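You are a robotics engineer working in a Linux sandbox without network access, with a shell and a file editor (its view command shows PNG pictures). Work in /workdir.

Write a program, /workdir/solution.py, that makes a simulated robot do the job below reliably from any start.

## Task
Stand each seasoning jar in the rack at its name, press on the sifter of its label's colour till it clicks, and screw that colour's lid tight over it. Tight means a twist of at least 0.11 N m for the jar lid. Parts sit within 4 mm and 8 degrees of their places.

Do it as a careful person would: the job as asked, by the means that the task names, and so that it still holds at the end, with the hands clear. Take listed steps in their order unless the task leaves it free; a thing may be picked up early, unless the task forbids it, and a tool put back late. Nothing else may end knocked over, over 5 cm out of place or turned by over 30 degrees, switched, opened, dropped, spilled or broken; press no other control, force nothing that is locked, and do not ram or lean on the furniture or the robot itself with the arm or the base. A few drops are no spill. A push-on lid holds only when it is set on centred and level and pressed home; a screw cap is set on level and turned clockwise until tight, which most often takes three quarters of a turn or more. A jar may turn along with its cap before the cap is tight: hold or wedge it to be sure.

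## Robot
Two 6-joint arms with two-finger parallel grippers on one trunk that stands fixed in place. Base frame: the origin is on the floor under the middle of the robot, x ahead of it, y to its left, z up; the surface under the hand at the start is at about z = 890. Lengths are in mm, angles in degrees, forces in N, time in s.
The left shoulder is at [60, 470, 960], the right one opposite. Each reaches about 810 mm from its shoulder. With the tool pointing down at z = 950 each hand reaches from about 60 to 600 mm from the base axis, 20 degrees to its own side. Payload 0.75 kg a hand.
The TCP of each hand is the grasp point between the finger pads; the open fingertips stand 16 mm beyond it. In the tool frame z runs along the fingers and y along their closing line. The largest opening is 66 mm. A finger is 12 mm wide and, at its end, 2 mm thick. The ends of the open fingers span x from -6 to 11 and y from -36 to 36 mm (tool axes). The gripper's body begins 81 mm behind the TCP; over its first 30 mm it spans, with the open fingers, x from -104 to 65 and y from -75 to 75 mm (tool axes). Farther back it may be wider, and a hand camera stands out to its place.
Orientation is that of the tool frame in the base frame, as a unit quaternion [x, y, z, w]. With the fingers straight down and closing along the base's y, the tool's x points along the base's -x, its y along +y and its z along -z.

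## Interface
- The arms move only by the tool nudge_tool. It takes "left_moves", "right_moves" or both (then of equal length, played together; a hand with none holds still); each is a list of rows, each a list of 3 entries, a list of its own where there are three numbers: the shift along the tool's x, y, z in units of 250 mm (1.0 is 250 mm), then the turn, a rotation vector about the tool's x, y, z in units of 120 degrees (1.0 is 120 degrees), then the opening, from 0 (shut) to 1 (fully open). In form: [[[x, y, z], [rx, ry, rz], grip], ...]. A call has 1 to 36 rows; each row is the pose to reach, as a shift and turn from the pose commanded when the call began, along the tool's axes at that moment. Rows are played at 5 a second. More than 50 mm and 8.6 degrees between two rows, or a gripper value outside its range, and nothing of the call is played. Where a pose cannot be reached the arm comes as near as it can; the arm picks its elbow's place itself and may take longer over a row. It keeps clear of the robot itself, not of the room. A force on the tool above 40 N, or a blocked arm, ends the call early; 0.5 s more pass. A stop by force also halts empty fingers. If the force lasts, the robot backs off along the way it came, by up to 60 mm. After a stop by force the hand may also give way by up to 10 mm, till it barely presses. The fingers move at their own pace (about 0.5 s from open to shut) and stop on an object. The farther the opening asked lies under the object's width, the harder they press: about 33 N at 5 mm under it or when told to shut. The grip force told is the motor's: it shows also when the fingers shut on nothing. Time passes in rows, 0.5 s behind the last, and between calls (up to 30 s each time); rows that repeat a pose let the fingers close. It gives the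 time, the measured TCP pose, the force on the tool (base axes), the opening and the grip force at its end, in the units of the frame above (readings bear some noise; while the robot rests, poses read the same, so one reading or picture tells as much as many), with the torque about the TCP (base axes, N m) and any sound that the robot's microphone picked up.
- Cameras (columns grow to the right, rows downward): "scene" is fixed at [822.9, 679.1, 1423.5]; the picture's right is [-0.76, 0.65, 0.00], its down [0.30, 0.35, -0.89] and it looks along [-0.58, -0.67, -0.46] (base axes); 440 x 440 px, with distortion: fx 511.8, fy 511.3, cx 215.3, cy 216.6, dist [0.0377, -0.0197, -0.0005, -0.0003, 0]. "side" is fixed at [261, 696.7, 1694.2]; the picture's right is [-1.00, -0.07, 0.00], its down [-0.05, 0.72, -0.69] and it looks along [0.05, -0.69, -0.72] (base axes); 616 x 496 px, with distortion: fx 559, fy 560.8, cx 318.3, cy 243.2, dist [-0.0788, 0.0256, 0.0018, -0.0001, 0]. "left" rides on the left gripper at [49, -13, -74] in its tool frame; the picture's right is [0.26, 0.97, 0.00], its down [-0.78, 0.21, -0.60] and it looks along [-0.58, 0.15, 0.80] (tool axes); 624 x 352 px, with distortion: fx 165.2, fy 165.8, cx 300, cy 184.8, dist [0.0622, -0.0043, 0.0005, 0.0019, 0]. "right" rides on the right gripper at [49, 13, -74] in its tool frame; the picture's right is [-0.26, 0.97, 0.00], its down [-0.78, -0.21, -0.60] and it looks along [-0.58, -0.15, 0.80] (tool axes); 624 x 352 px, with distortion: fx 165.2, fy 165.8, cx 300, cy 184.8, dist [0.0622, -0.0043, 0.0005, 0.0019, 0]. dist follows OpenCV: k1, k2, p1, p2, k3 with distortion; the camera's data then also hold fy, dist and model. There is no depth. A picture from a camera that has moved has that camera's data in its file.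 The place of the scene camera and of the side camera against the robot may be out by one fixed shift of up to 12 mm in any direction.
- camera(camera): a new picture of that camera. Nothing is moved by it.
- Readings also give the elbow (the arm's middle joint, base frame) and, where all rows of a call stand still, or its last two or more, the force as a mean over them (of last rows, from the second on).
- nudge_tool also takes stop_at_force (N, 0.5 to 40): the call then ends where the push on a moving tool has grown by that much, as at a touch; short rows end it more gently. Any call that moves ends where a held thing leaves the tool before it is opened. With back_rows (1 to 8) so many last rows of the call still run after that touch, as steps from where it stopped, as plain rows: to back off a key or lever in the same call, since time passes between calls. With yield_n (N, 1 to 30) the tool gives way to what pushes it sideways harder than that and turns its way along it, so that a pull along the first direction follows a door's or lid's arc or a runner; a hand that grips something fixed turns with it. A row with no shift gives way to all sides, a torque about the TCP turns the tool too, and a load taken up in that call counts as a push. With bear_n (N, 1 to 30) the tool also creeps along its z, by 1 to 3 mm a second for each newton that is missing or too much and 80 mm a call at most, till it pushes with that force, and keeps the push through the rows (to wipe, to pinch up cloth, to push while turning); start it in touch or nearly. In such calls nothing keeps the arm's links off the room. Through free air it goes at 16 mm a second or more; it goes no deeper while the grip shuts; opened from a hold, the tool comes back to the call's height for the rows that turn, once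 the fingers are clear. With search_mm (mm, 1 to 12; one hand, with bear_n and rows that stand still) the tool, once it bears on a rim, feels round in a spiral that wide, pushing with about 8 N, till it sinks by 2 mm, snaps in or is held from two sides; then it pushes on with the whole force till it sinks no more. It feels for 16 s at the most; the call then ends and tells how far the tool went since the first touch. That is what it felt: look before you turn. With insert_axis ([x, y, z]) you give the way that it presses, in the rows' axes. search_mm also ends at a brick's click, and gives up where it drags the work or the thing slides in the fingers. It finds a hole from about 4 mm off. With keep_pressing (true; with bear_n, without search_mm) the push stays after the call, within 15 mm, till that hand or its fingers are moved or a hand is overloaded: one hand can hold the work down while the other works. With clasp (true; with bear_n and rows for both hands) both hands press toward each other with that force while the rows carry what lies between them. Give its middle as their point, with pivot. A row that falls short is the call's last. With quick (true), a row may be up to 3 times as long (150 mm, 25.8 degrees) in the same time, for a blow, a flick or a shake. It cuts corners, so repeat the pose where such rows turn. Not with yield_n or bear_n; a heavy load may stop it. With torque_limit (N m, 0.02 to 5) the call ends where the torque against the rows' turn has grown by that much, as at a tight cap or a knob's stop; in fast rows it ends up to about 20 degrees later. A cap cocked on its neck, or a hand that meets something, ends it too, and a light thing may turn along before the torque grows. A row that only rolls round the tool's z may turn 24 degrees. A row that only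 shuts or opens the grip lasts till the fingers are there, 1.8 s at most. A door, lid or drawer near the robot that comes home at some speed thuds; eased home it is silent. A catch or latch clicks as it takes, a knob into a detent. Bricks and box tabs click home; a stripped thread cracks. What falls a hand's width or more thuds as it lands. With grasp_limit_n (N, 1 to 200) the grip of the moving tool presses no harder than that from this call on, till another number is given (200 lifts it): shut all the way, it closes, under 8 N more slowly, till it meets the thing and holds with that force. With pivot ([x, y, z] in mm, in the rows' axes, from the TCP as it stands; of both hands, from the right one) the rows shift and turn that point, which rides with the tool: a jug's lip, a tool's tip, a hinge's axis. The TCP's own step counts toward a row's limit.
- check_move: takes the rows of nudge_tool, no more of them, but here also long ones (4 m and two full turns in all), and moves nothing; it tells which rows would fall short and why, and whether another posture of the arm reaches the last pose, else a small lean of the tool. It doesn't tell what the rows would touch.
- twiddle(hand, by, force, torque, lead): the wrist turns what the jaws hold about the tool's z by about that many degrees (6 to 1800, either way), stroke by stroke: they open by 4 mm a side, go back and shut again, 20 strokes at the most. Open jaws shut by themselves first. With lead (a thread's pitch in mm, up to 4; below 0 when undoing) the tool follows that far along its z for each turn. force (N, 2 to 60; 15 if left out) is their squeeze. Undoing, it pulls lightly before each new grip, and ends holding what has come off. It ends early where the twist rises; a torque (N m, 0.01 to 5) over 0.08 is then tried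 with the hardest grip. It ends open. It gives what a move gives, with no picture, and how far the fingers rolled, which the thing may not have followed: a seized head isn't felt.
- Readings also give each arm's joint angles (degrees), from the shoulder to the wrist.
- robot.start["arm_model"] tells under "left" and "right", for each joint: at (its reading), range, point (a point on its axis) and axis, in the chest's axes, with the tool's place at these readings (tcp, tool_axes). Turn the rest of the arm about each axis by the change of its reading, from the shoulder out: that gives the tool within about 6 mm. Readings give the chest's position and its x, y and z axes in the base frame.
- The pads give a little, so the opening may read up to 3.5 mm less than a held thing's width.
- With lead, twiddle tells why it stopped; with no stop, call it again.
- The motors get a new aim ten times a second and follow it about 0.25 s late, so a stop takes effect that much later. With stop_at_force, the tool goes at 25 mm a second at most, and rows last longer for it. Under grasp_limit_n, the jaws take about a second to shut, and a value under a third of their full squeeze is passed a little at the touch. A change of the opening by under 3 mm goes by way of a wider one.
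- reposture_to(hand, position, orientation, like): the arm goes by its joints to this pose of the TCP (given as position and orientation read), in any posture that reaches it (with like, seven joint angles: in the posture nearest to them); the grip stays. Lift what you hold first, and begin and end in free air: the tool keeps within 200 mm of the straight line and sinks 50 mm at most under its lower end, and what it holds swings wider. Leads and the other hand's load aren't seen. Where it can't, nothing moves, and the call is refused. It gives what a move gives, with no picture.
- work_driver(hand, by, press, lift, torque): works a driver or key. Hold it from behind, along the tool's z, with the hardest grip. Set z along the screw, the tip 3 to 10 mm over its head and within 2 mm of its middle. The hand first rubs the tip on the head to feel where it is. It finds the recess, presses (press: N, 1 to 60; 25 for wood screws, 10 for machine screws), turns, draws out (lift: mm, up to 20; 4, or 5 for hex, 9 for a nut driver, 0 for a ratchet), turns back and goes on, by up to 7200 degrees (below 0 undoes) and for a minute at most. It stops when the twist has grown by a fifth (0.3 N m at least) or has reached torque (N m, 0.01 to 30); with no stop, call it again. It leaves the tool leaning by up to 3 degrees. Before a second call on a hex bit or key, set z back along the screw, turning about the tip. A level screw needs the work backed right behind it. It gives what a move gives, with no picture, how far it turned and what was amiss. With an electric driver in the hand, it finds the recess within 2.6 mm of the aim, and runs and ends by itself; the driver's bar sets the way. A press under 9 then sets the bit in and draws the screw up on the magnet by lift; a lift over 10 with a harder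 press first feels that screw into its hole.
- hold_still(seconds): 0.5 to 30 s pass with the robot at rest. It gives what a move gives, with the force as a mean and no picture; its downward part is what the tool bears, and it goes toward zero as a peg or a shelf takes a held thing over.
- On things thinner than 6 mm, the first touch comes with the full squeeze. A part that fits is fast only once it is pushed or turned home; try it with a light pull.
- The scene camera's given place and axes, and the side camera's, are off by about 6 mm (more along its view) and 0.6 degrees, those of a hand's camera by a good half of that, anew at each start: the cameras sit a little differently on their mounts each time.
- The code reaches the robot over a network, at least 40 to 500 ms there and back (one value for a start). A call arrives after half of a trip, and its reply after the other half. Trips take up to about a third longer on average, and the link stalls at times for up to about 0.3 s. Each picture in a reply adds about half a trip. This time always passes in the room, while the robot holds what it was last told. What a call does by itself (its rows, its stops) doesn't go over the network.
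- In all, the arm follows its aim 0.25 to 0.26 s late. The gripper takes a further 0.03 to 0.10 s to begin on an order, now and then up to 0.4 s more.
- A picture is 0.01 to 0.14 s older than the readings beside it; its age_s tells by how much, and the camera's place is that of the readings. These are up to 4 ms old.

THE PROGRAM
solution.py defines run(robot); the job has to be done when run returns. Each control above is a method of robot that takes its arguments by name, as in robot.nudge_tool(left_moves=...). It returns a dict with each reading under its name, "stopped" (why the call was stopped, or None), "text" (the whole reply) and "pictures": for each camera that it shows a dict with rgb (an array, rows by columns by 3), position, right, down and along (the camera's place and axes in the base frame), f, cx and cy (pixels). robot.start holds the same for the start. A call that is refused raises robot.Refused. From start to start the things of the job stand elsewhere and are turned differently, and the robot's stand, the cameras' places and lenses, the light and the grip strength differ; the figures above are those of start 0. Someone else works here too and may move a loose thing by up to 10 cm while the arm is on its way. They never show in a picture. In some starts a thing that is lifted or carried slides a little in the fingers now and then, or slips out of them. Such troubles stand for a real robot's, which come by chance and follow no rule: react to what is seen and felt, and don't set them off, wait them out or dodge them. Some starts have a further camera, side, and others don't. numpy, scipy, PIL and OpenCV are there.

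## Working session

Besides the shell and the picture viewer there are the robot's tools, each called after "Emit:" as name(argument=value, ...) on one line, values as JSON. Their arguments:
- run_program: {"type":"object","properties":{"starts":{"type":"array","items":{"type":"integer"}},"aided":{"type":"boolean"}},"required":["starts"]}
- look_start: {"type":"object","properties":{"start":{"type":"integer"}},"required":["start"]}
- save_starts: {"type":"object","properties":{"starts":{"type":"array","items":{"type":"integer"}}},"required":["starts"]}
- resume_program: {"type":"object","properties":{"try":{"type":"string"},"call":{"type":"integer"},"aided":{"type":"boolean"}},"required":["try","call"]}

Start 0 reads:
time: 0.0
left_position: [396.3, 470.0, 1100.1]
left_orientation: [0.001, 1.0, 0.0, -0.01]
left_ft_force: [0.4, 0.4, -0.4]
left_moment: [-0.03, -0.02, -0.03]
left_finger_gap: 65.6
left_grasp_force: 0.1
left_joint angles: [0.0, -3.3, 0.0, 86.2, 0.0, 98.2, -0.2]
left_elbow: [100.5, 471.1, 1264.3]
right_position: [306.0, -177.5, 1106.4]
right_orientation: [-0.002, 1.0, -0.009, -0.006]
right_ft_force: [-0.5, 0.3, 0.2]
right_moment: [-0.03, 0.02, -0.01]
right_finger_gap: 66.2
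right_grasp_force: 0.1
right_joint angles: [50.0, 6.1, 0.0, 73.4, -0.1, 101.6, 49.7]
right_elbow: [119.7, -398.9, 1253.3]
chest position: [0.1, 0.0, 960.0]
chest axes: [[1.0, 0.0, 0.0], [0.0, 1.0, 0.0], [0.0, 0.0, 1.0]]
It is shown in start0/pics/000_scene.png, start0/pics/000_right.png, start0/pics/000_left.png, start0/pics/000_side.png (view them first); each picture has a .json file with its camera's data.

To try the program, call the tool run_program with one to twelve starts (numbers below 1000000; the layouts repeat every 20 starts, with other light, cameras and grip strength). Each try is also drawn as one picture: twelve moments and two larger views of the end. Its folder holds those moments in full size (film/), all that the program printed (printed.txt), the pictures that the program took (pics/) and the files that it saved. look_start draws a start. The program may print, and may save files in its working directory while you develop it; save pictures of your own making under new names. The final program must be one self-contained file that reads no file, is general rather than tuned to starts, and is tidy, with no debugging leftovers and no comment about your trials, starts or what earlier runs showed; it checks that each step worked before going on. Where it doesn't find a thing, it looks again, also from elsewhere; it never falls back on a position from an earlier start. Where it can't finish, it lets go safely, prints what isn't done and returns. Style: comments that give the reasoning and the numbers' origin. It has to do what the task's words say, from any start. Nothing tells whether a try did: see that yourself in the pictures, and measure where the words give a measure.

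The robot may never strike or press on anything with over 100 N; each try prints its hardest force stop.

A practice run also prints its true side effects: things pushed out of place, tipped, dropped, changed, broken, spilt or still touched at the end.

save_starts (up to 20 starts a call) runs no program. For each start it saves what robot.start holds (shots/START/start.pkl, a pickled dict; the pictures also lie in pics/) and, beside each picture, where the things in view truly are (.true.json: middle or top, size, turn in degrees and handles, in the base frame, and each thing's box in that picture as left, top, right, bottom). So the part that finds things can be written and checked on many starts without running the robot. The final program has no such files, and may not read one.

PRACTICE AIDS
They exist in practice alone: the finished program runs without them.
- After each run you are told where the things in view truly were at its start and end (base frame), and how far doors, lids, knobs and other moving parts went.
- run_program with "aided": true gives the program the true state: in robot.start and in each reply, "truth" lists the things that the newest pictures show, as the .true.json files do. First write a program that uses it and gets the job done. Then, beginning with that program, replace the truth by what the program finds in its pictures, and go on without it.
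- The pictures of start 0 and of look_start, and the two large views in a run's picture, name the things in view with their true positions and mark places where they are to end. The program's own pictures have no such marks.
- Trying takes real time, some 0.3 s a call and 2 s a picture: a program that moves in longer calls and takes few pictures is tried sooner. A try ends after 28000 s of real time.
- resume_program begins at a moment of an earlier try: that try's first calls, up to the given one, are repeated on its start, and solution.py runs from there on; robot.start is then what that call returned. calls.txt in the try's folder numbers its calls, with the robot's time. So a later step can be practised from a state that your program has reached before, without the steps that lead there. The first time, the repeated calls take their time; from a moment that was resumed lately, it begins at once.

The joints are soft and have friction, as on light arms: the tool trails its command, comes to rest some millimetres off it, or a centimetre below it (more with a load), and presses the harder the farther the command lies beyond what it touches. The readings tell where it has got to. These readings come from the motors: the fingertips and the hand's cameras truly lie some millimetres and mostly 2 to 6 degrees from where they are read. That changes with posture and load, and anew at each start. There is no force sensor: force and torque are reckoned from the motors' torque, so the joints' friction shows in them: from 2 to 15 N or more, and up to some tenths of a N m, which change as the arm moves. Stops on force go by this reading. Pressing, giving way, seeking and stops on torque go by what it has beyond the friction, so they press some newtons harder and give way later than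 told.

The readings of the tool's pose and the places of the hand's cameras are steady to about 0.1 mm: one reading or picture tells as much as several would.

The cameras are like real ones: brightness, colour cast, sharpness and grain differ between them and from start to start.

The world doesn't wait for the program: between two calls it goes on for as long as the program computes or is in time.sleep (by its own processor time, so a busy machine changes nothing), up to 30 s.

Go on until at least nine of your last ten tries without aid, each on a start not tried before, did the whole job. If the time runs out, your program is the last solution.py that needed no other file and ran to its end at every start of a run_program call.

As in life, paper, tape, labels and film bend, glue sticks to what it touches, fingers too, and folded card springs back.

```bash
cd /workdir; ls -laR . | head -50; cat start0/pics/*.json; nproc; free -g; python3 -V; pip list 2>/dev/null
```

```text
.:
total 16
drwxr-xr-x  4 agent agent 4096 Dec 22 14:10 .
drwxr-xr-x 22 root  root  4096 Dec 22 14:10 ..
drwxr-xr-x  2 agent agent 4096 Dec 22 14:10 pics
drwxr-xr-x  3 agent agent 4096 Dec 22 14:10 start0

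./pics:
total 8
drwxr-xr-x 2 agent agent 4096 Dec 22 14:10 .
drwxr-xr-x 4 agent agent 4096 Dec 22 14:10 ..

./start0:
total 12
drwxr-xr-x 3 agent agent 4096 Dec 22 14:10 .
drwxr-xr-x 4 agent agent 4096 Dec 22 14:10 ..
drwxr-xr-x 2 agent agent 4096 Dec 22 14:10 pics

./start0/pics:
total 1256
drwxr-xr-x 2 agent agent   4096 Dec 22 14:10 .
drwxr-xr-x 3 agent agent   4096 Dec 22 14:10 ..
-rw-r--r-- 1 agent agent    274 Jan  1  1970 000_left.json
-rw-r--r-- 1 agent agent 259009 Jan  1  1970 000_left.png
-rw-r--r-- 1 agent agent    275 Jan  1  1970 000_right.json
-rw-r--r-- 1 agent agent 296400 Jan  1  1970 000_right.png
-rw-r--r-- 1 agent agent    275 Jan  1  1970 000_scene.json
-rw-r--r-- 1 agent agent 282710 Jan  1  1970 000_scene.png
-rw-r--r-- 1 agent agent    276 Jan  1  1970 000_side.json
-rw-r--r-- 1 agent agent 413432 Jan  1  1970 000_side.png
{"position": [350.4, 456.5, 1175.0], "right": [-0.2533, 0.9674, 0.0047], "down": [0.7881, 0.2035, 0.5811], "along": [0.5611, 0.1508, -0.8138], "f": 165.2, "cx": 300.0, "cy": 184.8, "fy": 165.8, "dist": [0.0622, -0.0043, 0.0005, 0.0019, 0], "model": "radial", "age_s": 0.037}{"position": [257.8, -163.7, 1181.0], "right": [0.253, 0.9673, -0.0199], "down": [0.7838, -0.1929, 0.5904], "along": [0.5672, -0.165, -0.8069], "f": 165.2, "cx": 300.0, "cy": 184.8, "fy": 165.8, "dist": [0.0622, -0.0043, 0.0005, 0.0019, 0], "model": "radial", "age_s": 0.019}{"position": [822.9, 679.1, 1423.5], "right": [-0.7574, 0.653, 0.0], "down": [0.3016, 0.3498, -0.8869], "along": [-0.5792, -0.6717, -0.4619], "f": 511.8, "cx": 215.3, "cy": 216.6, "fy": 511.3, "dist": [0.0377, -0.0197, -0.0005, -0.0003, 0], "model": "radial", "age_s": 0.039}{"position": [261.0, 696.7, 1694.2], "right": [-0.9975, -0.0706, 0.0], "down": [-0.0511, 0.7216, -0.6904], "along": [0.0488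, -0.6887, -0.7234], "f": 559.0, "cx": 318.3, "cy": 243.2, "fy": 560.8, "dist": [-0.0788, 0.0256, 0.0018, -0.0001, 0], "model": "radial", "age_s": 0.097}2
               total        used        free      shared  buff/cache   available
Mem:               3           0           3           0           0           3
Swap:              0           0           0
Python 3.13.15
```

View /workdir/start0/pics/000_scene.png

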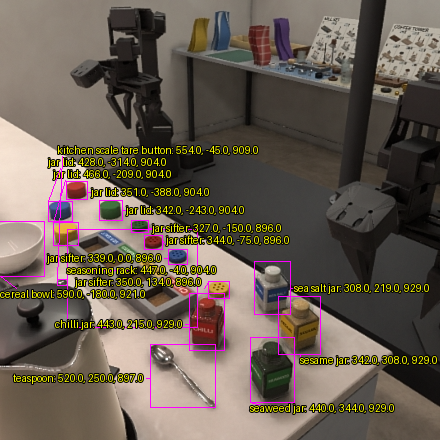

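View /workdir/start0/pics/000_side.png

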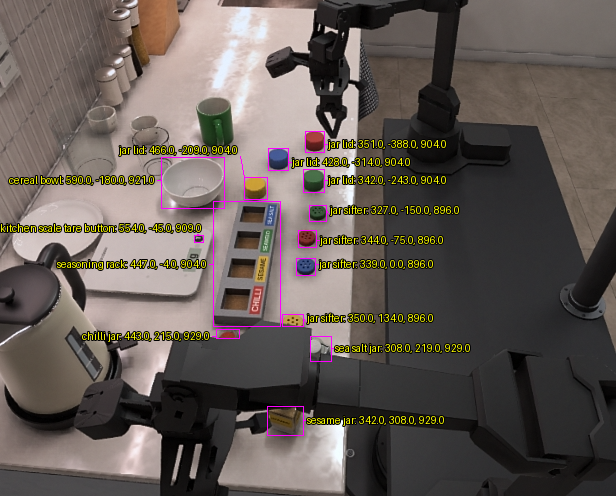

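View /workdir/start0/pics/000_right.png

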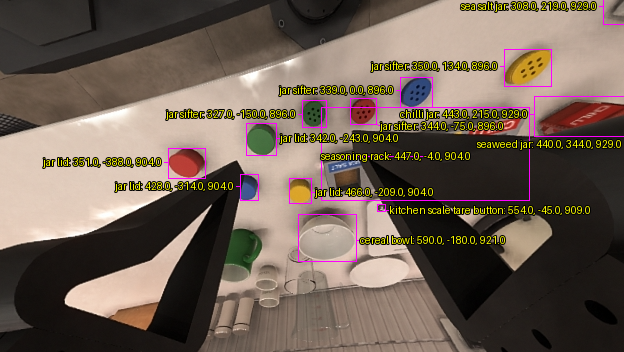

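View /workdir/start0/pics/000_left.png

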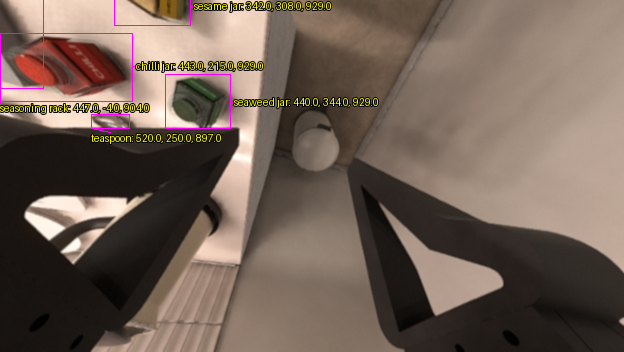

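Emit:
save_starts(starts=[0,1,2,3,4,5,6,7,8,9,10,11,12,13,14,15,16,17,18,19])

```text
shots/0: start.pkl, pics/000_scene.true.json, pics/000_right.true.json, pics/000_left.true.json, pics/000_side.true.json
shots/1: start.pkl, pics/000_scene.true.json, pics/000_right.true.json, pics/000_left.true.json, pics/000_side.true.json
shots/2: start.pkl, pics/000_scene.true.json, pics/000_right.true.json, pics/000_left.true.json, pics/000_side.true.json
shots/3: start.pkl, pics/000_scene.true.json, pics/000_right.true.json, pics/000_left.true.json, pics/000_side.true.json
shots/4: start.pkl, pics/000_scene.true.json, pics/000_right.true.json, pics/000_left.true.json, pics/000_side.true.json
shots/5: start.pkl, pics/000_scene.true.json, pics/000_right.true.json, pics/000_left.true.json, pics/000_side.true.json
shots/6: start.pkl, pics/000_scene.true.json, pics/000_right.true.json, pics/000_left.true.json, pics/000_side.true.json
shots/7: start.pkl, pics/000_scene.true.json, pics/000_right.true.json, pics/000_left.true.json, pics/000_side.true.json
shots/8: start.pkl, pics/000_scene.true.json, pics/000_right.true.json, pics/000_left.true.json, pics/000_side.true.json
shots/9: start.pkl, pics/000_scene.true.json, pics/000_right.true.json, pics/000_left.true.json, pics/000_side.true.json
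shots/10: start.pkl, pics/000_scene.true.json, pics/000_right.true.json, pics/000_left.true.json, pics/000_side.true.json
shots/11: start.pkl, pics/000_scene.true.json, pics/000_right.true.json, pics/000_left.true.json, pics/000_side.true.json
shots/12: start.pkl, pics/000_scene.true.json, pics/000_right.true.json, pics/000_left.true.json, pics/000_side.true.json
shots/13: start.pkl, pics/000_scene.true.json, pics/000_right.true.json, pics/000_left.true.json, pics/000_side.true.json
shots/14: start.pkl, pics/000_scene.true.json, pics/000_right.true.json, pics/000_left.true.json, pics/000_side.true.json
shots/15: start.pkl, pics/000_scene.true.json, pics/000_right.true.json, pics/000_left.true.json, pics/000_side.true.json
shots/16: start.pkl, pics/000_scene.true.json, pics/000_right.true.json, pics/000_left.true.json, pics/000_side.true.json
shots/17: start.pkl, pics/000_scene.true.json, pics/000_right.true.json, pics/000_left.true.json, pics/000_side.true.json
shots/18: start.pkl, pics/000_scene.true.json, pics/000_right.true.json, pics/000_left.true.json, pics/000_side.true.json
shots/19: start.pkl, pics/000_scene.true.json, pics/000_right.true.json, pics/000_left.true.json, pics/000_side.true.json
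```

```bash
cd /workdir; ls shots/0 shots/0/pics; cat shots/0/pics/000_side.true.json; echo; python3 -c "
import pickle
d=pickle.load(open('shots/0/start.pkl','rb'))
for k,v in d.items():
    if k=='pictures':
        for c,p in v.items(): print(c,{kk:(vv if kk!='rgb' else vv.shape) for kk,vv in p.items()})
    else: print(k,':',v)
"; python3 -c "import numpy,scipy,cv2,PIL; print(numpy.__version__,scipy.__version__,cv2.__version__,PIL.__version__)"; python3 -c "import matplotlib"; python3 -c "import torch"; python3 -c "import mujoco"; which gcc g++
```

```text
shots/0:
pics
start.pkl

shots/0/pics:
000_left.json
000_left.png
000_left.true.json
000_right.json
000_right.png
000_right.true.json
000_scene.json
000_scene.png
000_scene.true.json
000_side.json
000_side.png
000_side.true.json
{"time_s": 0.0, "things": [{"name": "seasoning rack", "centre": [447.0, -4.0, 904.0], "size": [292.0, 84.0, 28.0], "yaw": -89.0, "tilt": 0, "foot_top_z": [890.0, 918.0], "box": [213, 201, 280, 326]}, {"name": "chilli jar", "centre": [443.0, 215.0, 929.0], "size": [44.0, 44.0, 78.0], "yaw": 124.0, "tilt": 0, "foot_top_z": [890.0, 968.0], "box": [216, 329, 239, 338]}, {"name": "sesame jar", "centre": [342.0, 308.0, 929.0], "size": [44.0, 44.0, 78.0], "yaw": 76.0, "tilt": 0, "foot_top_z": [890.0, 968.0], "box": [267, 406, 303, 435]}, {"name": "seaweed jar", "centre": [440.0, 344.0, 929.0], "size": [44.0, 44.0, 78.0], "yaw": 161.0, "tilt": 0, "foot_top_z": [890.0, 968.0]}, {"name": "sea salt jar", "centre": [308.0, 219.0, 929.0], "size": [44.0, 44.0, 78.0], "yaw": 67.0, "tilt": 0, "foot_top_z": [890.0, 968.0], "box": [310, 336, 331, 361]}, {"name": "jar sifter", "centre": [344.0, -75.0, 896.0], "size": [36.0, 36.0, 11.0], "yaw": -99.0, "tilt": 0, "foot_top_z": [890.0, 901.0], "box": [298, 230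, 316, 247]}, {"name": "jar lid", "centre": [351.0, -388.0, 904.0], "size": [46.0, 46.0, 27.0], "yaw": 124.0, "tilt": 0, "foot_top_z": [890.0, 917.0], "box": [305, 131, 324, 152]}, {"name": "jar sifter", "centre": [350.0, 134.0, 896.0], "size": [36.0, 36.0, 11.0], "yaw": 35.0, "tilt": 0, "foot_top_z": [890.0, 901.0], "box": [282, 314, 303, 326]}, {"name": "jar lid", "centre": [466.0, -209.0, 904.0], "size": [46.0, 46.0, 27.0], "yaw": -31.0, "tilt": 0, "foot_top_z": [890.0, 917.0], "box": [244, 177, 267, 199]}, {"name": "jar sifter", "centre": [327.0, -150.0, 896.0], "size": [36.0, 36.0, 11.0], "yaw": 1.0, "tilt": 0, "foot_top_z": [890.0, 901.0], "box": [309, 205, 326, 221]}, {"name": "jar lid", "centre": [342.0, -243.0, 904.0], "size": [46.0, 46.0, 27.0], "yaw": 75.0, "tilt": 0, "foot_top_z": [890.0, 917.0], "box": [303, 169, 324, 192]}, {"name": "jar sifter", "centre": [339.0, 0.0, 896.0], "size": [36.0, 36.0, 11.0], "yaw": 7.0, "tilt": 0, "foot_top_z": [890.0, 901.0], "box": [296, 258, 315, 275]}, {"name": "jar lid", "centre": [428.0, -314.0, 904.0], "size": [46.0, 46.0, 27.0], "yaw": 103.0, "tilt": 0, "foot_top_z": [890.0, 917.0], "box": [268, 148, 288, 170]}, {"name": "teaspoon", "centre": [520.0, 250.0, 897.0], "size": [140.0, 29.0, 14.0], "yaw": -90.0, "tilt": 0, "foot_top_z": [890.0, 904.0], "handles": [[520.0, 269.0, 897.0]]}, {"name": "cereal bowl", "centre": [590.0, -180.0, 921.0], "size": [130.0, 128.0, 62.0], "yaw": -90.0, "tilt": 0, "foot_top_z": [890.0, 952.0], "box": [161, 157, 224, 208]}, {"name": "kitchen scale tare button", "centre": [554.0, -45.0, 909.0], "handles": [[554.0, -45.0, 911.0]], "moves": "slides", "axis": [0.0, 0.0, -1.0], "now": -0.0, "shut_open": [0.0, 2.0], "box": [194, 235, 203, 242]}]}
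stopped : None
text : time: 0.0
left_position: [396.3, 470.0, 1100.1]
left_orientation: [0.001, 1.0, 0.0, -0.01]
left_ft_force: [0.4, 0.4, -0.4]
left_moment: [-0.03, -0.02, -0.03]
left_finger_gap: 65.6
left_grasp_force: 0.1
left_joint angles: [0.0, -3.3, 0.0, 86.2, 0.0, 98.2, -0.2]
left_elbow: [100.5, 471.1, 1264.3]
right_position: [306.0, -177.5, 1106.4]
right_orientation: [-0.002, 1.0, -0.009, -0.006]
right_ft_force: [-0.5, 0.3, 0.2]
right_moment: [-0.03, 0.02, -0.01]
right_finger_gap: 66.2
right_grasp_force: 0.1
right_joint angles: [50.0, 6.1, 0.0, 73.4, -0.1, 101.6, 49.7]
right_elbow: [119.7, -398.9, 1253.3]
chest position: [0.1, 0.0, 960.0]
chest axes: [[1.0, 0.0, 0.0], [0.0, 1.0, 0.0], [0.0, 0.0, 1.0]]
time : 0.0
left_position : [396.3, 470.0, 1100.1]
left_orientation : [0.001, 1.0, 0.0, -0.01]
left_ft_force : [0.4, 0.4, -0.4]
left_moment : [-0.03, -0.02, -0.03]
left_finger_gap : 65.6
left_grasp_force : 0.1
left_joint angles : [0.0, -3.3, 0.0, 86.2, 0.0, 98.2, -0.2]
left_elbow : [100.5, 471.1, 1264.3]
right_position : [306.0, -177.5, 1106.4]
right_orientation : [-0.002, 1.0, -0.009, -0.006]
right_ft_force : [-0.5, 0.3, 0.2]
right_moment : [-0.03, 0.02, -0.01]
right_finger_gap : 66.2
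right_grasp_force : 0.1
right_joint angles : [50.0, 6.1, 0.0, 73.4, -0.1, 101.6, 49.7]
right_elbow : [119.7, -398.9, 1253.3]
chest position : [0.1, 0.0, 960.0]
chest axes : [[1.0, 0.0, 0.0], [0.0, 1.0, 0.0], [0.0, 0.0, 1.0]]
scene {'position': array([ 822.9,  679.1, 1423.5]), 'right': array([-0.7574,  0.653 ,  0.    ]), 'down': array([ 0.3016,  0.3498, -0.8869]), 'along': array([-0.5792, -0.6717, -0.4619]), 'f': 511.8, 'cx': 215.3, 'cy': 216.6, 'fy': 511.3, 'dist': array([ 0.0377, -0.0197, -0.0005, -0.0003,  0.    ]), 'model': 'radial', 'age_s': 0.039, 'rgb': (440, 440, 3)}
right {'position': array([ 257.8, -163.7, 1181. ]), 'right': array([ 0.253 ,  0.9673, -0.0199]), 'down': array([ 0.7838, -0.1929,  0.5904]), 'along': array([ 0.5672, -0.165 , -0.8069]), 'f': 165.2, 'cx': 300.0, 'cy': 184.8, 'fy': 165.8, 'dist': array([ 0.0622, -0.0043,  0.0005,  0.0019,  0.    ]), 'model': 'radial', 'age_s': 0.019, 'rgb': (352, 624, 3)}
left {'position': array([ 350.4,  456.5, 1175. ]), 'right': array([-0.2533,  0.9674,  0.0047]), 'down': array([0.7881, 0.2035, 0.5811]), 'along': array([ 0.5611,  0.1508, -0.8138]), 'f': 165.2, 'cx': 300.0, 'cy': 184.8, 'fy': 165.8, 'dist': array([ 0.0622, -0.0043,  0.0005,  0.0019,  0.    ]), 'model': 'radial', 'age_s': 0.037, 'rgb': (352, 624, 3)}
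side {'position': array([ 261. ,  696.7, 1694.2]), 'right': array([-0.9975, -0.0706,  0.    ]), 'down': array([-0.0511,  0.7216, -0.6904]), 'along': array([ 0.0488, -0.6887, -0.7234]), 'f': 559.0, 'cx': 318.3, 'cy': 243.2, 'fy': 560.8, 'dist': array([-0.0788,  0.0256,  0.0018, -0.0001,  0.    ]), 'model': 'radial', 'age_s': 0.097, 'rgb': (496, 616, 3)}
arm_model : {'left': {'at': [-0.01, -3.3, 0.01, 86.21, 0.02, 98.21, -0.19], 'range': [[-175.0, 175.0], [-104.0, 70.0], [0.0, 0.0], [2.0, 178.0], [-175.0, 175.0], [-105.0, 126.0], [-175.0, 175.0]], 'point': [[60.0, 470.0, -48.1], [60.0, 470.0, 0.0], [60.0, 470.0, 0.0], [102.2, 470.0, 302.9], [300.7, 470.1, 327.6], [399.9, 470.1, 339.9], [397.8, 470.0, 235.2]], 'axis': [[0.0, 0.0, -1.0], [-0.0002, 1.0, 0.0], [0.0, 0.0, 0.0], [-0.0002, 1.0, 0.0], [-0.9924, -0.0002, -0.1234], [-0.0002, 1.0, -0.0004], [0.0196, 0.0004, 0.9998]], 'slides': [False, False, False, False, False, False, False], 'tcp': [396.1, 470.0, 140.2], 'tool_axes': [[-0.9998, 0.0023, 0.0188], [0.0023, 1.0, -0.0004], [-0.0188, -0.0004, -0.9998]]}, 'right': {'at': [50.01, 6.15, 0.0, 73.44, -0.1, 101.61, 49.74], 'range': [[-175.0, 175.0], [-104.0, 70.0], [0.0, 0.0], [2.0, 178.0], [-175.0, 175.0], [-105.0, 126.0], [-175.0, 175.0]], 'point': [[60.0, -470.0, -48.0], [60.0, -470.0, 0.0], [60.0, -470.0, 0.0], [118.7, -400.0, 291.9], [245.1, -249.3, 328.0], [308.3, -174.0, 346.1], [307.1, -175.8, 241.4]], 'axis': [[0.0, 0.0, 1.0], [-0.7661, 0.6427, 0.0], [0.0, 0.0, 0.0], [-0.7661, 0.6427, 0.0], [0.6321, 0.7535, 0.1807], [-0.7659, 0.6429, -0.0016], [-0.0122, -0.0171, -0.9998]], 'slides': [False, False, False, False, False, False, False], 'tcp': [306.0, -177.4, 146.4], 'tool_axes': [[-0.9999, -0.0034, 0.0115], [-0.0036, 0.9998, -0.0171], [-0.0114, -0.0171, -0.9998]]}}
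2.3.5 1.16.1 4.12.0 12.3.0Traceback (most recent call last):
  File "<string>", line 1, in <module>
    import matplotlib
ModuleNotFoundError: No module named 'matplotlib'
Traceback (most recent call last):
  File "<string>", line 1, in <module>
    import torch
ModuleNotFoundError: No module named 'torch'
which: no gcc in (/usr/local/sbin:/usr/local/bin:/usr/sbin:/usr/bin:/sbin:/bin)
which: no g++ in (/usr/local/sbin:/usr/local/bin:/usr/sbin:/usr/bin:/sbin:/bin)
```

```bash
cd /workdir; cat > ov.py <<'E'
import pickle,json,glob,numpy as np,cv2
for s in range(20):
    d=pickle.load(open(f'shots/{s}/start.pkl','rb'))
    print('==',s,[(c,p['rgb'].shape[:2],round(p['f'])) for c,p in d['pictures'].items()], d['left_position'],d['right_position'],d['chest position'])
    th={}
    for f in glob.glob(f'shots/{s}/pics/*.true.json'):
        for t in json.load(open(f))['things']:
            th[(t['name'],tuple(t['centre']))]=t
    for k in sorted(th):
        t=th[k]
        print('   ',t['name'],t['centre'],t.get('size'),t.get('yaw'),t.get('foot_top_z'))
E
python3 ov.py > ov.txt; head -120 ov.txt; grep == ov.txt
```

```text
== 0 [('scene', (440, 440), 512), ('right', (352, 624), 165), ('left', (352, 624), 165), ('side', (496, 616), 559)] [396.3, 470.0, 1100.1] [306.0, -177.5, 1106.4] [0.1, 0.0, 960.0]
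    cereal bowl [590.0, -180.0, 921.0] [130.0, 128.0, 62.0] -90.0 [890.0, 952.0]
    chilli jar [443.0, 215.0, 929.0] [44.0, 44.0, 78.0] 124.0 [890.0, 968.0]
    jar lid [342.0, -243.0, 904.0] [46.0, 46.0, 27.0] 75.0 [890.0, 917.0]
    jar lid [351.0, -388.0, 904.0] [46.0, 46.0, 27.0] 124.0 [890.0, 917.0]
    jar lid [428.0, -314.0, 904.0] [46.0, 46.0, 27.0] 103.0 [890.0, 917.0]
    jar lid [466.0, -209.0, 904.0] [46.0, 46.0, 27.0] -31.0 [890.0, 917.0]
    jar sifter [327.0, -150.0, 896.0] [36.0, 36.0, 11.0] 1.0 [890.0, 901.0]
    jar sifter [339.0, 0.0, 896.0] [36.0, 36.0, 11.0] 7.0 [890.0, 901.0]
    jar sifter [344.0, -75.0, 896.0] [36.0, 36.0, 11.0] -99.0 [890.0, 901.0]
    jar sifter [350.0, 134.0, 896.0] [36.0, 36.0, 11.0] 35.0 [890.0, 901.0]
    kitchen scale tare button [554.0, -45.0, 909.0] None None None
    sea salt jar [308.0, 219.0, 929.0] [44.0, 44.0, 78.0] 67.0 [890.0, 968.0]
    seasoning rack [447.0, -4.0, 904.0] [292.0, 84.0, 28.0] -89.0 [890.0, 918.0]
    seaweed jar [440.0, 344.0, 929.0] [44.0, 44.0, 78.0] 161.0 [890.0, 968.0]
    sesame jar [342.0, 308.0, 929.0] [44.0, 44.0, 78.0] 76.0 [890.0, 968.0]
    teaspoon [520.0, 250.0, 897.0] [140.0, 29.0, 14.0] -90.0 [890.0, 904.0]
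== 1 [('scene', (440, 440), 500), ('right', (352, 624), 165), ('left', (352, 624), 165), ('side', (496, 616), 533)] [269.4, 106.1, 1106.1] [306.2, -177.7, 1106.4] [-0.1, -0.0, 960.0]
    cereal bowl [640.0, -180.0, 921.0] [130.0, 128.0, 62.0] -90.0 [890.0, 952.0]
    chilli jar [426.0, 238.0, 929.0] [44.0, 44.0, 78.0] -58.0 [890.0, 968.0]
    jar lid [407.0, -147.0, 904.0] [46.0, 46.0, 27.0] -84.0 [890.0, 917.0]
    jar lid [448.0, -232.0, 904.0] [46.0, 46.0, 27.0] -119.0 [890.0, 917.0]
    jar lid [518.0, -352.0, 904.0] [46.0, 46.0, 27.0] -10.0 [890.0, 917.0]
    jar lid [529.0, -188.0, 904.0] [46.0, 46.0, 27.0] 154.0 [890.0, 917.0]
    jar sifter [335.0, -166.0, 896.0] [36.0, 36.0, 11.0] 110.0 [890.0, 901.0]
    jar sifter [336.0, 114.0, 896.0] [36.0, 36.0, 11.0] -90.0 [890.0, 901.0]
    jar sifter [370.0, -15.0, 896.0] [36.0, 36.0, 11.0] 119.0 [890.0, 901.0]
    jar sifter [395.0, 71.0, 896.0] [36.0, 36.0, 11.0] -136.0 [890.0, 901.0]
    kitchen scale tare button [604.0, -45.0, 909.0] None None None
    sea salt jar [349.0, 187.0, 929.0] [44.0, 44.0, 78.0] 156.0 [890.0, 968.0]
    seasoning rack [500.0, 16.0, 904.0] [292.0, 84.0, 28.0] -93.0 [890.0, 918.0]
    seaweed jar [508.0, 306.0, 929.0] [44.0, 44.0, 78.0] -27.0 [890.0, 968.0]
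    sesame jar [428.0, 328.0, 929.0] [44.0, 44.0, 78.0] 49.0 [890.0, 968.0]
    teaspoon [570.0, 250.0, 897.0] [140.0, 29.0, 14.0] -90.0 [890.0, 904.0]
== 2 [('scene', (440, 440), 540), ('right', (352, 624), 165), ('left', (352, 624), 165), ('side', (496, 616), 631)] [263.4, 121.1, 1106.6] [264.1, -116.7, 1106.6] [0.1, 0.0, 960.0]
    cereal bowl [590.0, -130.0, 921.0] [130.0, 128.0, 62.0] -90.0 [890.0, 952.0]
    chilli jar [442.0, 314.0, 929.0] [44.0, 44.0, 78.0] 29.0 [890.0, 968.0]
    jar lid [342.0, -216.0, 904.0] [46.0, 46.0, 27.0] 57.0 [890.0, 917.0]
    jar lid [367.0, -328.0, 904.0] [46.0, 46.0, 27.0] -157.0 [890.0, 917.0]
    jar lid [375.0, -101.0, 904.0] [46.0, 46.0, 27.0] 88.0 [890.0, 917.0]
    jar lid [474.0, -111.0, 904.0] [46.0, 46.0, 27.0] -72.0 [890.0, 917.0]
    jar sifter [293.0, -70.0, 896.0] [36.0, 36.0, 11.0] -68.0 [890.0, 901.0]
    jar sifter [321.0, 137.0, 896.0] [36.0, 36.0, 11.0] -128.0 [890.0, 901.0]
    jar sifter [324.0, 5.0, 896.0] [36.0, 36.0, 11.0] -167.0 [890.0, 901.0]
    jar sifter [338.0, 68.0, 896.0] [36.0, 36.0, 11.0] 88.0 [890.0, 901.0]
    kitchen scale tare button [554.0, 5.0, 909.0] None None None
    sea salt jar [323.0, 333.0, 929.0] [44.0, 44.0, 78.0] -92.0 [890.0, 968.0]
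    seasoning rack [425.0, 107.0, 904.0] [292.0, 84.0, 28.0] -94.0 [890.0, 918.0]
    seaweed jar [513.0, 417.0, 929.0] [44.0, 44.0, 78.0] -164.0 [890.0, 968.0]
    sesame jar [327.0, 404.0, 929.0] [44.0, 44.0, 78.0] -127.0 [890.0, 968.0]
    teaspoon [520.0, 300.0, 897.0] [140.0, 29.0, 14.0] -90.0 [890.0, 904.0]
== 3 [('scene', (440, 440), 525), ('right', (352, 624), 165), ('left', (352, 624), 165), ('side', (496, 616), 519)] [395.7, 471.6, 1099.3] [295.2, -195.6, 1107.2] [-0.1, -0.1, 960.0]
    cereal bowl [640.0, -230.0, 921.0] [130.0, 128.0, 62.0] -90.0 [890.0, 952.0]
    chilli jar [446.0, 195.0, 929.0] [44.0, 44.0, 78.0] -54.0 [890.0, 968.0]
    jar lid [408.0, -235.0, 904.0] [46.0, 46.0, 27.0] 110.0 [890.0, 917.0]
    jar lid [412.0, -339.0, 904.0] [46.0, 46.0, 27.0] 147.0 [890.0, 917.0]
    jar lid [477.0, -452.0, 904.0] [46.0, 46.0, 27.0] -146.0 [890.0, 917.0]
    jar lid [501.0, -237.0, 904.0] [46.0, 46.0, 27.0] 34.0 [890.0, 917.0]
    jar sifter [352.0, -8.0, 896.0] [36.0, 36.0, 11.0] 171.0 [890.0, 901.0]
    jar sifter [353.0, -146.0, 896.0] [36.0, 36.0, 11.0] -79.0 [890.0, 901.0]
    jar sifter [364.0, 80.0, 896.0] [36.0, 36.0, 11.0] -115.0 [890.0, 901.0]
    jar sifter [370.0, -80.0, 896.0] [36.0, 36.0, 11.0] -92.0 [890.0, 901.0]
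    kitchen scale tare button [604.0, -95.0, 909.0] None None None
    sea salt jar [348.0, 174.0, 929.0] [44.0, 44.0, 78.0] -117.0 [890.0, 968.0]
    seasoning rack [457.0, -38.0, 904.0] [292.0, 84.0, 28.0] -90.0 [890.0, 918.0]
    seaweed jar [463.0, 311.0, 929.0] [44.0, 44.0, 78.0] 119.0 [890.0, 968.0]
    sesame jar [382.0, 301.0, 929.0] [44.0, 44.0, 78.0] 111.0 [890.0, 968.0]
    teaspoon [570.0, 200.0, 897.0] [140.0, 29.0, 14.0] -90.0 [890.0, 904.0]
== 4 [('scene', (440, 440), 519), ('right', (352, 624), 165), ('left', (352, 624), 165), ('side', (496, 616), 631)] [287.2, 36.2, 1104.9] [318.1, -271.8, 1134.1] [0.2, -0.2, 960.0]
    cereal bowl [590.0, -180.0, 921.0] [130.0, 128.0, 62.0] -90.0 [890.0, 952.0]
    chilli jar [414.0, 224.0, 929.0] [44.0, 44.0, 78.0] -78.0 [890.0, 968.0]
    jar lid [329.0, -334.0, 904.0] [46.0, 46.0, 27.0] -110.0 [890.0, 917.0]
    jar lid [338.0, -256.0, 904.0] [46.0, 46.0, 27.0] 169.0 [890.0, 917.0]
    jar lid [411.0, -232.0, 904.0] [46.0, 46.0, 27.0] -72.0 [890.0, 917.0]
    jar lid [433.0, -360.0, 904.0] [46.0, 46.0, 27.0] 61.0 [890.0, 917.0]
    jar sifter [306.0, 211.0, 896.0] [36.0, 36.0, 11.0] -169.0 [890.0, 901.0]
    jar sifter [324.0, -70.0, 896.0] [36.0, 36.0, 11.0] -150.0 [890.0, 901.0]
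    jar sifter [338.0, -187.0, 896.0] [36.0, 36.0, 11.0] -149.0 [890.0, 901.0]
    jar sifter [350.0, 38.0, 896.0] [36.0, 36.0, 11.0] 18.0 [890.0, 901.0]
    kitchen scale tare button [554.0, -45.0, 909.0] None None None
    mug [580.0, -380.0, 937.0] [116.0, 78.0, 95.0] 110.0 [890.0, 985.0]
    sea salt jar [356.0, 110.0, 929.0] [44.0, 44.0, 78.0] -25.0 [890.0, 968.0]
    seasoning rack [451.0, 14.0, 904.0] [292.0, 84.0, 28.0] -93.0 [890.0, 918.0]
    seaweed jar [450.0, 313.0, 929.0] [44.0, 44.0, 78.0] -34.0 [890.0, 968.0]
    sesame jar [359.0, 308.0, 929.0] [44.0, 44.0, 78.0] -173.0 [890.0, 968.0]
== 5 [('scene', (440, 440), 565), ('right', (352, 624), 165), ('left', (352, 624), 165), ('side', (496, 616), 509)] [271.5, 100.5, 1106.2] [260.6, -126.0, 1106.8] [-0.1, -0.1, 960.1]
    chilli jar [492.0, 309.0, 929.0] [44.0, 44.0, 78.0] 21.0 [890.0, 968.0]
    jar lid [414.0, -299.0, 904.0] [46.0, 46.0, 27.0] -156.0 [890.0, 917.0]
    jar lid [451.0, -161.0, 904.0] [46.0, 46.0, 27.0] 142.0 [890.0, 917.0]
    jar lid [562.0, -292.0, 904.0] [46.0, 46.0, 27.0] 91.0 [890.0, 917.0]
    jar lid [563.0, -144.0, 904.0] [46.0, 46.0, 27.0] -12.0 [890.0, 917.0]
    jar sifter [400.0, 114.0, 896.0] [36.0, 36.0, 11.0] 90.0 [890.0, 901.0]
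    jar sifter [404.0, 20.0, 896.0] [36.0, 36.0, 11.0] -157.0 [890.0, 901.0]
    jar sifter [416.0, 172.0, 896.0] [36.0, 36.0, 11.0] -60.0 [890.0, 901.0]
    jar sifter [462.0, -40.0, 896.0] [36.0, 36.0, 11.0] -174.0 [890.0, 901.0]
    kitchen scale tare button [654.0, 5.0, 909.0] None None None
    sea salt jar [407.0, 248.0, 929.0] [44.0, 44.0, 78.0] -171.0 [890.0, 968.0]
    seasoning rack [547.0, 55.0, 904.0] [292.0, 84.0, 28.0] -88.0 [890.0, 918.0]
    seaweed jar [536.0, 402.0, 929.0] [44.0, 44.0, 78.0] 37.0 [890.0, 968.0]
    sesame jar [415.0, 383.0, 929.0] [44.0, 44.0, 78.0] 132.0 [890.0, 968.0]
    teaspoon [620.0, 300.0, 897.0] [140.0, 29.0, 14.0] -90.0 [890.0, 904.0]
== 6 [('scene', (440, 440), 534), ('right', (352, 624), 165), ('left', (352, 624), 165), ('side', (496, 616), 631)] [283.2, 57.7, 1106.0] [335.4, -250.1, 1107.8] [0.1, -0.0, 959.9]
    cereal bowl [590.0, -180.0, 921.0] [130.0, 128.0, 62.0] -90.0 [890.0, 952.0]
    chilli jar [425.0, 240.0, 929.0] [44.0, 44.0, 78.0] -89.0 [890.0, 968.0]
    jar lid [300.0, -176.0, 904.0] [46.0, 46.0, 27.0] 157.0 [890.0, 917.0]
    jar lid [337.0, -323.0, 904.0] [46.0, 46.0, 27.0] -179.0 [890.0, 917.0]
    jar lid [424.0, -341.0, 904.0] [46.0, 46.0, 27.0] 67.0 [890.0, 917.0]
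    jar lid [432.0, -220.0, 904.0] [46.0, 46.0, 27.0] 21.0 [890.0, 917.0]
    jar sifter [286.0, -15.0, 896.0] [36.0, 36.0, 11.0] 57.0 [890.0, 901.0]
    jar sifter [317.0, 154.0, 896.0] [36.0, 36.0, 11.0] -75.0 [890.0, 901.0]
    jar sifter [352.0, -70.0, 896.0] [36.0, 36.0, 11.0] -116.0 [890.0, 901.0]
    jar sifter [353.0, 51.0, 896.0] [36.0, 36.0, 11.0] -180.0 [890.0, 901.0]
    kitchen scale tare button [554.0, -45.0, 909.0] None None None
    mug [580.0, -380.0, 937.0] [116.0, 78.0, 95.0] 110.0 [890.0, 985.0]
    sea salt jar [322.0, 242.0, 929.0] [44.0, 44.0, 78.0] 139.0 [890.0, 968.0]
    seasoning rack [445.0, 9.0, 904.0] [292.0, 84.0, 28.0] 88.0 [890.0, 918.0]
    seaweed jar [415.0, 316.0, 929.0] [44.0, 44.0, 78.0] -83.0 [890.0, 968.0]
    sesame jar [302.0, 360.0, 929.0] [44.0, 44.0, 78.0] 113.0 [890.0, 968.0]
== 7 [('scene', (440, 440), 594), ('right', (352, 624), 165), ('left', (352, 624), 165), ('side', (496, 616), 631)] [289.5, 31.2, 1100.7] [286.4, -208.8, 1143.7] [0.0, -0.0, 960.0]
    cereal bowl [590.0, -180.0, 921.0] [130.0, 128.0, 62.0] -90.0 [890.0, 952.0]
== 0 [('scene', (440, 440), 512), ('right', (352, 624), 165), ('left', (352, 624), 165), ('side', (496, 616), 559)] [396.3, 470.0, 1100.1] [306.0, -177.5, 1106.4] [0.1, 0.0, 960.0]
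== 1 [('scene', (440, 440), 500), ('right', (352, 624), 165), ('left', (352, 624), 165), ('side', (496, 616), 533)] [269.4, 106.1, 1106.1] [306.2, -177.7, 1106.4] [-0.1, -0.0, 960.0]
== 2 [('scene', (440, 440), 540), ('right', (352, 624), 165), ('left', (352, 624), 165), ('side', (496, 616), 631)] [263.4, 121.1, 1106.6] [264.1, -116.7, 1106.6] [0.1, 0.0, 960.0]
== 3 [('scene', (440, 440), 525), ('right', (352, 624), 165), ('left', (352, 624), 165), ('side', (496, 616), 519)] [395.7, 471.6, 1099.3] [295.2, -195.6, 1107.2] [-0.1, -0.1, 960.0]
== 4 [('scene', (440, 440), 519), ('right', (352, 624), 165), ('left', (352, 624), 165), ('side', (496, 616), 631)] [287.2, 36.2, 1104.9] [318.1, -271.8, 1134.1] [0.2, -0.2, 960.0]
== 5 [('scene', (440, 440), 565), ('right', (352, 624), 165), ('left', (352, 624), 165), ('side', (496, 616), 509)] [271.5, 100.5, 1106.2] [260.6, -126.0, 1106.8] [-0.1, -0.1, 960.1]
== 6 [('scene', (440, 440), 534), ('right', (352, 624), 165), ('left', (352, 624), 165), ('side', (496, 616), 631)] [283.2, 57.7, 1106.0] [335.4, -250.1, 1107.8] [0.1, -0.0, 959.9]
== 7 [('scene', (440, 440), 594), ('right', (352, 624), 165), ('left', (352, 624), 165), ('side', (496, 616), 631)] [289.5, 31.2, 1100.7] [286.4, -208.8, 1143.7] [0.0, -0.0, 960.0]
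== 8 [('scene', (440, 440), 466), ('right', (352, 624), 165), ('left', (352, 624), 165), ('side', (496, 616), 448)] [347.2, 693.8, 1096.9] [304.3, -180.7, 1108.1] [-0.1, 0.1, 960.1]
== 9 [('scene', (440, 440), 536), ('right', (352, 624), 165), ('left', (352, 624), 165), ('side', (496, 616), 622)] [281.4, 69.4, 1105.4] [355.6, -277.8, 1107.2] [0.1, 0.1, 960.1]
== 10 [('scene', (440, 440), 461), ('right', (352, 624), 165), ('left', (352, 624), 165), ('side', (496, 616), 631)] [300.1, 468.7, 1149.0] [270.2, -230.1, 1155.2] [0.1, -0.1, 960.1]
== 11 [('scene', (440, 440), 594), ('right', (352, 624), 165), ('left', (352, 624), 165), ('side', (496, 616), 459)] [259.0, 131.1, 1106.7] [272.7, -96.6, 1105.8] [0.1, -0.0, 959.9]
== 12 [('scene', (440, 440), 530), ('right', (352, 624), 165), ('left', (352, 624), 165), ('side', (496, 616), 631)] [261.4, 126.1, 1106.2] [260.1, -125.6, 1106.6] [-0.1, -0.0, 959.9]
== 13 [('scene', (440, 440), 594), ('right', (352, 624), 165), ('left', (352, 624), 165), ('side', (496, 616), 472)] [263.7, 119.3, 1142.6] [303.7, -181.4, 1107.2] [0.1, -0.0, 960.0]
== 14 [('scene', (440, 440), 594), ('right', (352, 624), 165), ('left', (352, 624), 165), ('side', (496, 616), 506)] [286.3, 43.9, 1105.5] [306.0, -177.3, 1106.9] [-0.0, -0.0, 960.0]
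== 15 [('scene', (440, 440), 485), ('right', (352, 624), 165), ('left', (352, 624), 165), ('side', (496, 616), 631)] [270.9, 101.4, 1106.2] [307.7, -174.9, 1106.4] [-0.0, -0.1, 960.1]
== 16 [('scene', (440, 440), 572), ('right', (352, 624), 165), ('left', (352, 624), 165), ('side', (496, 616), 631)] [286.1, 47.3, 1105.1] [301.2, -185.3, 1106.8] [0.0, 0.1, 960.0]
== 17 [('scene', (440, 440), 567), ('right', (352, 624), 165), ('left', (352, 624), 165), ('side', (496, 616), 631)] [287.3, 38.9, 1106.1] [324.7, -263.9, 1108.5] [0.0, -0.0, 959.8]
== 18 [('scene', (440, 440), 519), ('right', (352, 624), 165), ('left', (352, 624), 165), ('side', (496, 616), 578)] [285.4, 49.8, 1105.2] [278.5, -219.1, 1157.2] [-0.1, -0.1, 960.0]
== 19 [('scene', (440, 440), 498), ('right', (352, 624), 165), ('left', (352, 624), 165), ('side', (496, 616), 558)] [284.4, 55.1, 1105.3] [275.9, -223.5, 1135.7] [-0.0, 0.1, 960.0]
```

```bash
cd /workdir; sed -n 120,400p ov.txt | grep -v == | awk '{$1=$1};1' | sed 's/\.0//g' | grep -v -E "tare|bowl|teaspoon" | sed 's/\[46, 46, 27\]//; s/\[36, 36, 11\]//; s/\[44, 44, 78\]//; s/\[890.*//' | awk '{printf "%s | ", $0} /sesame/{print ""}' | sed 's/jar //g; s/, 904\]/]/g; s/, 896\]/]/g; s/, 929\]/]/g'
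python3 - <<'E'
import cv2,numpy as np
for cam in ['scene','side']:
  for h in range(2):
    ims=[]
    for s in range(h*10,h*10+10):
        im=cv2.imread(f'/workdir/shots/{s}/pics/000_{cam}.png'); 
        im=cv2.resize(im,(400,400) if cam=='scene' else (400,322),interpolation=cv2.INTER_AREA)
        cv2.putText(im,str(s),(5,20),0,0.7,(0,255,255),2)
        ims.append(im)
    cv2.imwrite(f'/tmp/m_{cam}{h}.png',np.vstack([np.hstack(ims[:5]),np.hstack(ims[5:])]))
E
```

```text
chilli [406, 221]  -94  | lid [327, -221]  -84  | lid [329, -341]  -11  | lid [414, -356]  172  | lid [429, -241]  -61  | sifter [321, 32]  -103  | sifter [323, -140]  -9  | sifter [326, -45]  -10  | sifter [334, 210]  -177  | sea salt [327, 147]  -82  | seasoning rack [439, -27] [292, 84, 28] -98  | seaweed [420, 312]  -92  | sesame [354, 324]  -8  | 
chilli [544, 249]  67  | lid [386, -161]  115  | lid [411, -363]  -57  | lid [467, -179]  -58  | lid [567, -235]  132  | sifter [393, 173]  113  | sifter [411, -87]  -46  | sifter [411, 24]  -90  | sifter [417, 82]  122  | sea salt [461, 227]  87  | seasoning rack [513, 37] [292, 84, 28] 90  | seaweed [542, 354]  -18  | sesame [438, 391]  -108  | 
chilli [510, 216]  -5  | lid [346, -255]  -20  | lid [373, -408]  77  | lid [425, -260]  23  | lid [490, -342]  171  | sifter [338, 1]  131  | sifter [359, 76]  85  | sifter [374, -77]  -111  | sifter [378, -158]  -63  | mug [630, -430, 937] [116, 78, 95] 110  | sea salt [345, 209]  8  | seasoning rack [469, -18] [292, 84, 28] -92  | seaweed [446, 316]  159  | sesame [417, 177]  50  | 
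chilli [430, 205]  -82  | lid [371, -395]  -167  | lid [429, -234]  -142  | lid [473, -325]  112  | lid [524, -240]  156  | sifter [349, 73]  151  | sifter [350, -166]  69  | sifter [360, -102]  66  | sifter [369, -20]  -20  | sea salt [359, 150]  41  | seasoning rack [472, 9] [292, 84, 28] -81  | seaweed [502, 261]  -131  | sesame [368, 314]  100  | 
chilli [507, 297]  -15  | lid [466, -136]  -82  | lid [545, -205]  176  | lid [552, -295]  -98  | lid [557, -105]  -80  | sifter [414, 265]  -21  | sifter [430, -5]  92  | sifter [437, 192]  -79  | sifter [456, 93]  -121  | sea salt [422, 365]  -104  | seasoning rack [546, 92] [292, 84, 28] -90  | seaweed [563, 424]  98  | sesame [394, 447]  -11  | 
chilli [558, 287]  -146  | lid [403, -108]  -171  | lid [444, -341]  -64  | lid [447, -233]  -18  | lid [505, -149]  123  | sifter [406, 36]  -82  | sifter [420, 90]  -91  | sifter [435, 149]  -96  | sifter [441, -37]  -72  | sea salt [440, 241]  127  | seasoning rack [530, 63] [292, 84, 28] -90  | seaweed [551, 409]  32  | sesame [463, 321]  126  | 
chilli [419, 281]  52  | lid [310, -274]  -30  | lid [319, -150]  -101  | lid [459, -268]  -133  | lid [468, -184]  -140  | sifter [302, -64]  -66  | sifter [306, 115]  -79  | sifter [314, 206]  58  | sifter [315, 16]  -92  | mug [580, -330, 937] [116, 78, 95] 110  | sea salt [310, 284]  113  | seasoning rack [414, 49] [292, 84, 28] -95  | seaweed [404, 402]  -39  | sesame [314, 400]  109  | 
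chilli [447, 235]  57  | lid [317, -370]  47  | lid [357, -184]  82  | lid [409, -379]  -152  | lid [442, -238]  -150  | sifter [291, -161]  177  | sifter [297, -85]  -131  | sifter [310, 67]  -119  | sifter [320, 139]  -105  | sea salt [349, 226]  -95  | seasoning rack [428, 24] [292, 84, 28] -97  | seaweed [462, 360]  87  | sesame [352, 358]  -102  | 
chilli [490, 281]  -150  | lid [387, -194]  -144  | lid [399, -292]  -74  | lid [477, -299]  -149  | lid [511, -158]  -112  | sifter [310, 156]  -136  | sifter [342, -123]  -2  | sifter [348, -40]  -54  | sifter [354, 61]  -119  | sea salt [406, 256]  -139  | seasoning rack [473, 57] [292, 84, 28] -83  | seaweed [495, 386]  -21  | sesame [425, 353]  -6  | 
chilli [452, 200]  -87  | lid [349, -217]  -24  | lid [372, -307]  -166  | lid [465, -317]  -173  | lid [471, -231]  -33  | sifter [277, -139]  -121  | sifter [285, 156]  -23  | sifter [297, 41]  170  | sifter [309, -71]  -90  | sea salt [324, 230]  136  | seasoning rack [413, 10] [292, 84, 28] -90  | seaweed [450, 330]  91  | sesame [372, 305]  86  | 
chilli [435, 193]  142  | lid [318, -242]  -98  | lid [373, -376]  -40  | lid [415, -230]  89  | lid [469, -368]  -66  | sifter [303, 58]  -176  | sifter [306, -15]  50  | sifter [335, 137]  105  | sifter [358, 53]  -171  | mug [580, -380, 937] [116, 78, 95] 110  | sea salt [274, 184]  -84  | seasoning rack [446, -22] [292, 84, 28] 90  | seaweed [424, 312]  -84  | sesame [300, 257]  48  | 
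chilli [451, 155]  -82  | lid [322, -291]  -138  | lid [354, -382]  -132  | lid [445, -402]  53  | lid [453, -306]  -135  | sifter [365, -117]  46  | sifter [365, -51]  17  | sifter [379, 20]  -23  | sifter [386, -192]  -58  | kettle switch [663, 112, 928] None None None | sea salt [380, 106]  -76  | seasoning rack [484, -49] [292, 84, 28] -85  | seaweed [573, 264]  83  | sesame [487, 240]  -76  | 
chilli [505, 181]  -19  | lid [352, -335]  -68  | lid [370, -260]  19  | lid [483, -382]  -112  | lid [507, -232]  38  | sifter [362, 136]  -41  | sifter [365, 21]  -171  | sifter [378, -116]  103  | sifter [429, 202]  -107  | sea salt [325, 242]  -95  | seasoning rack [485, -17] [292, 84, 28] -88  | seaweed [482, 294]  133  | sesame [394, 318]  -112  | 
```

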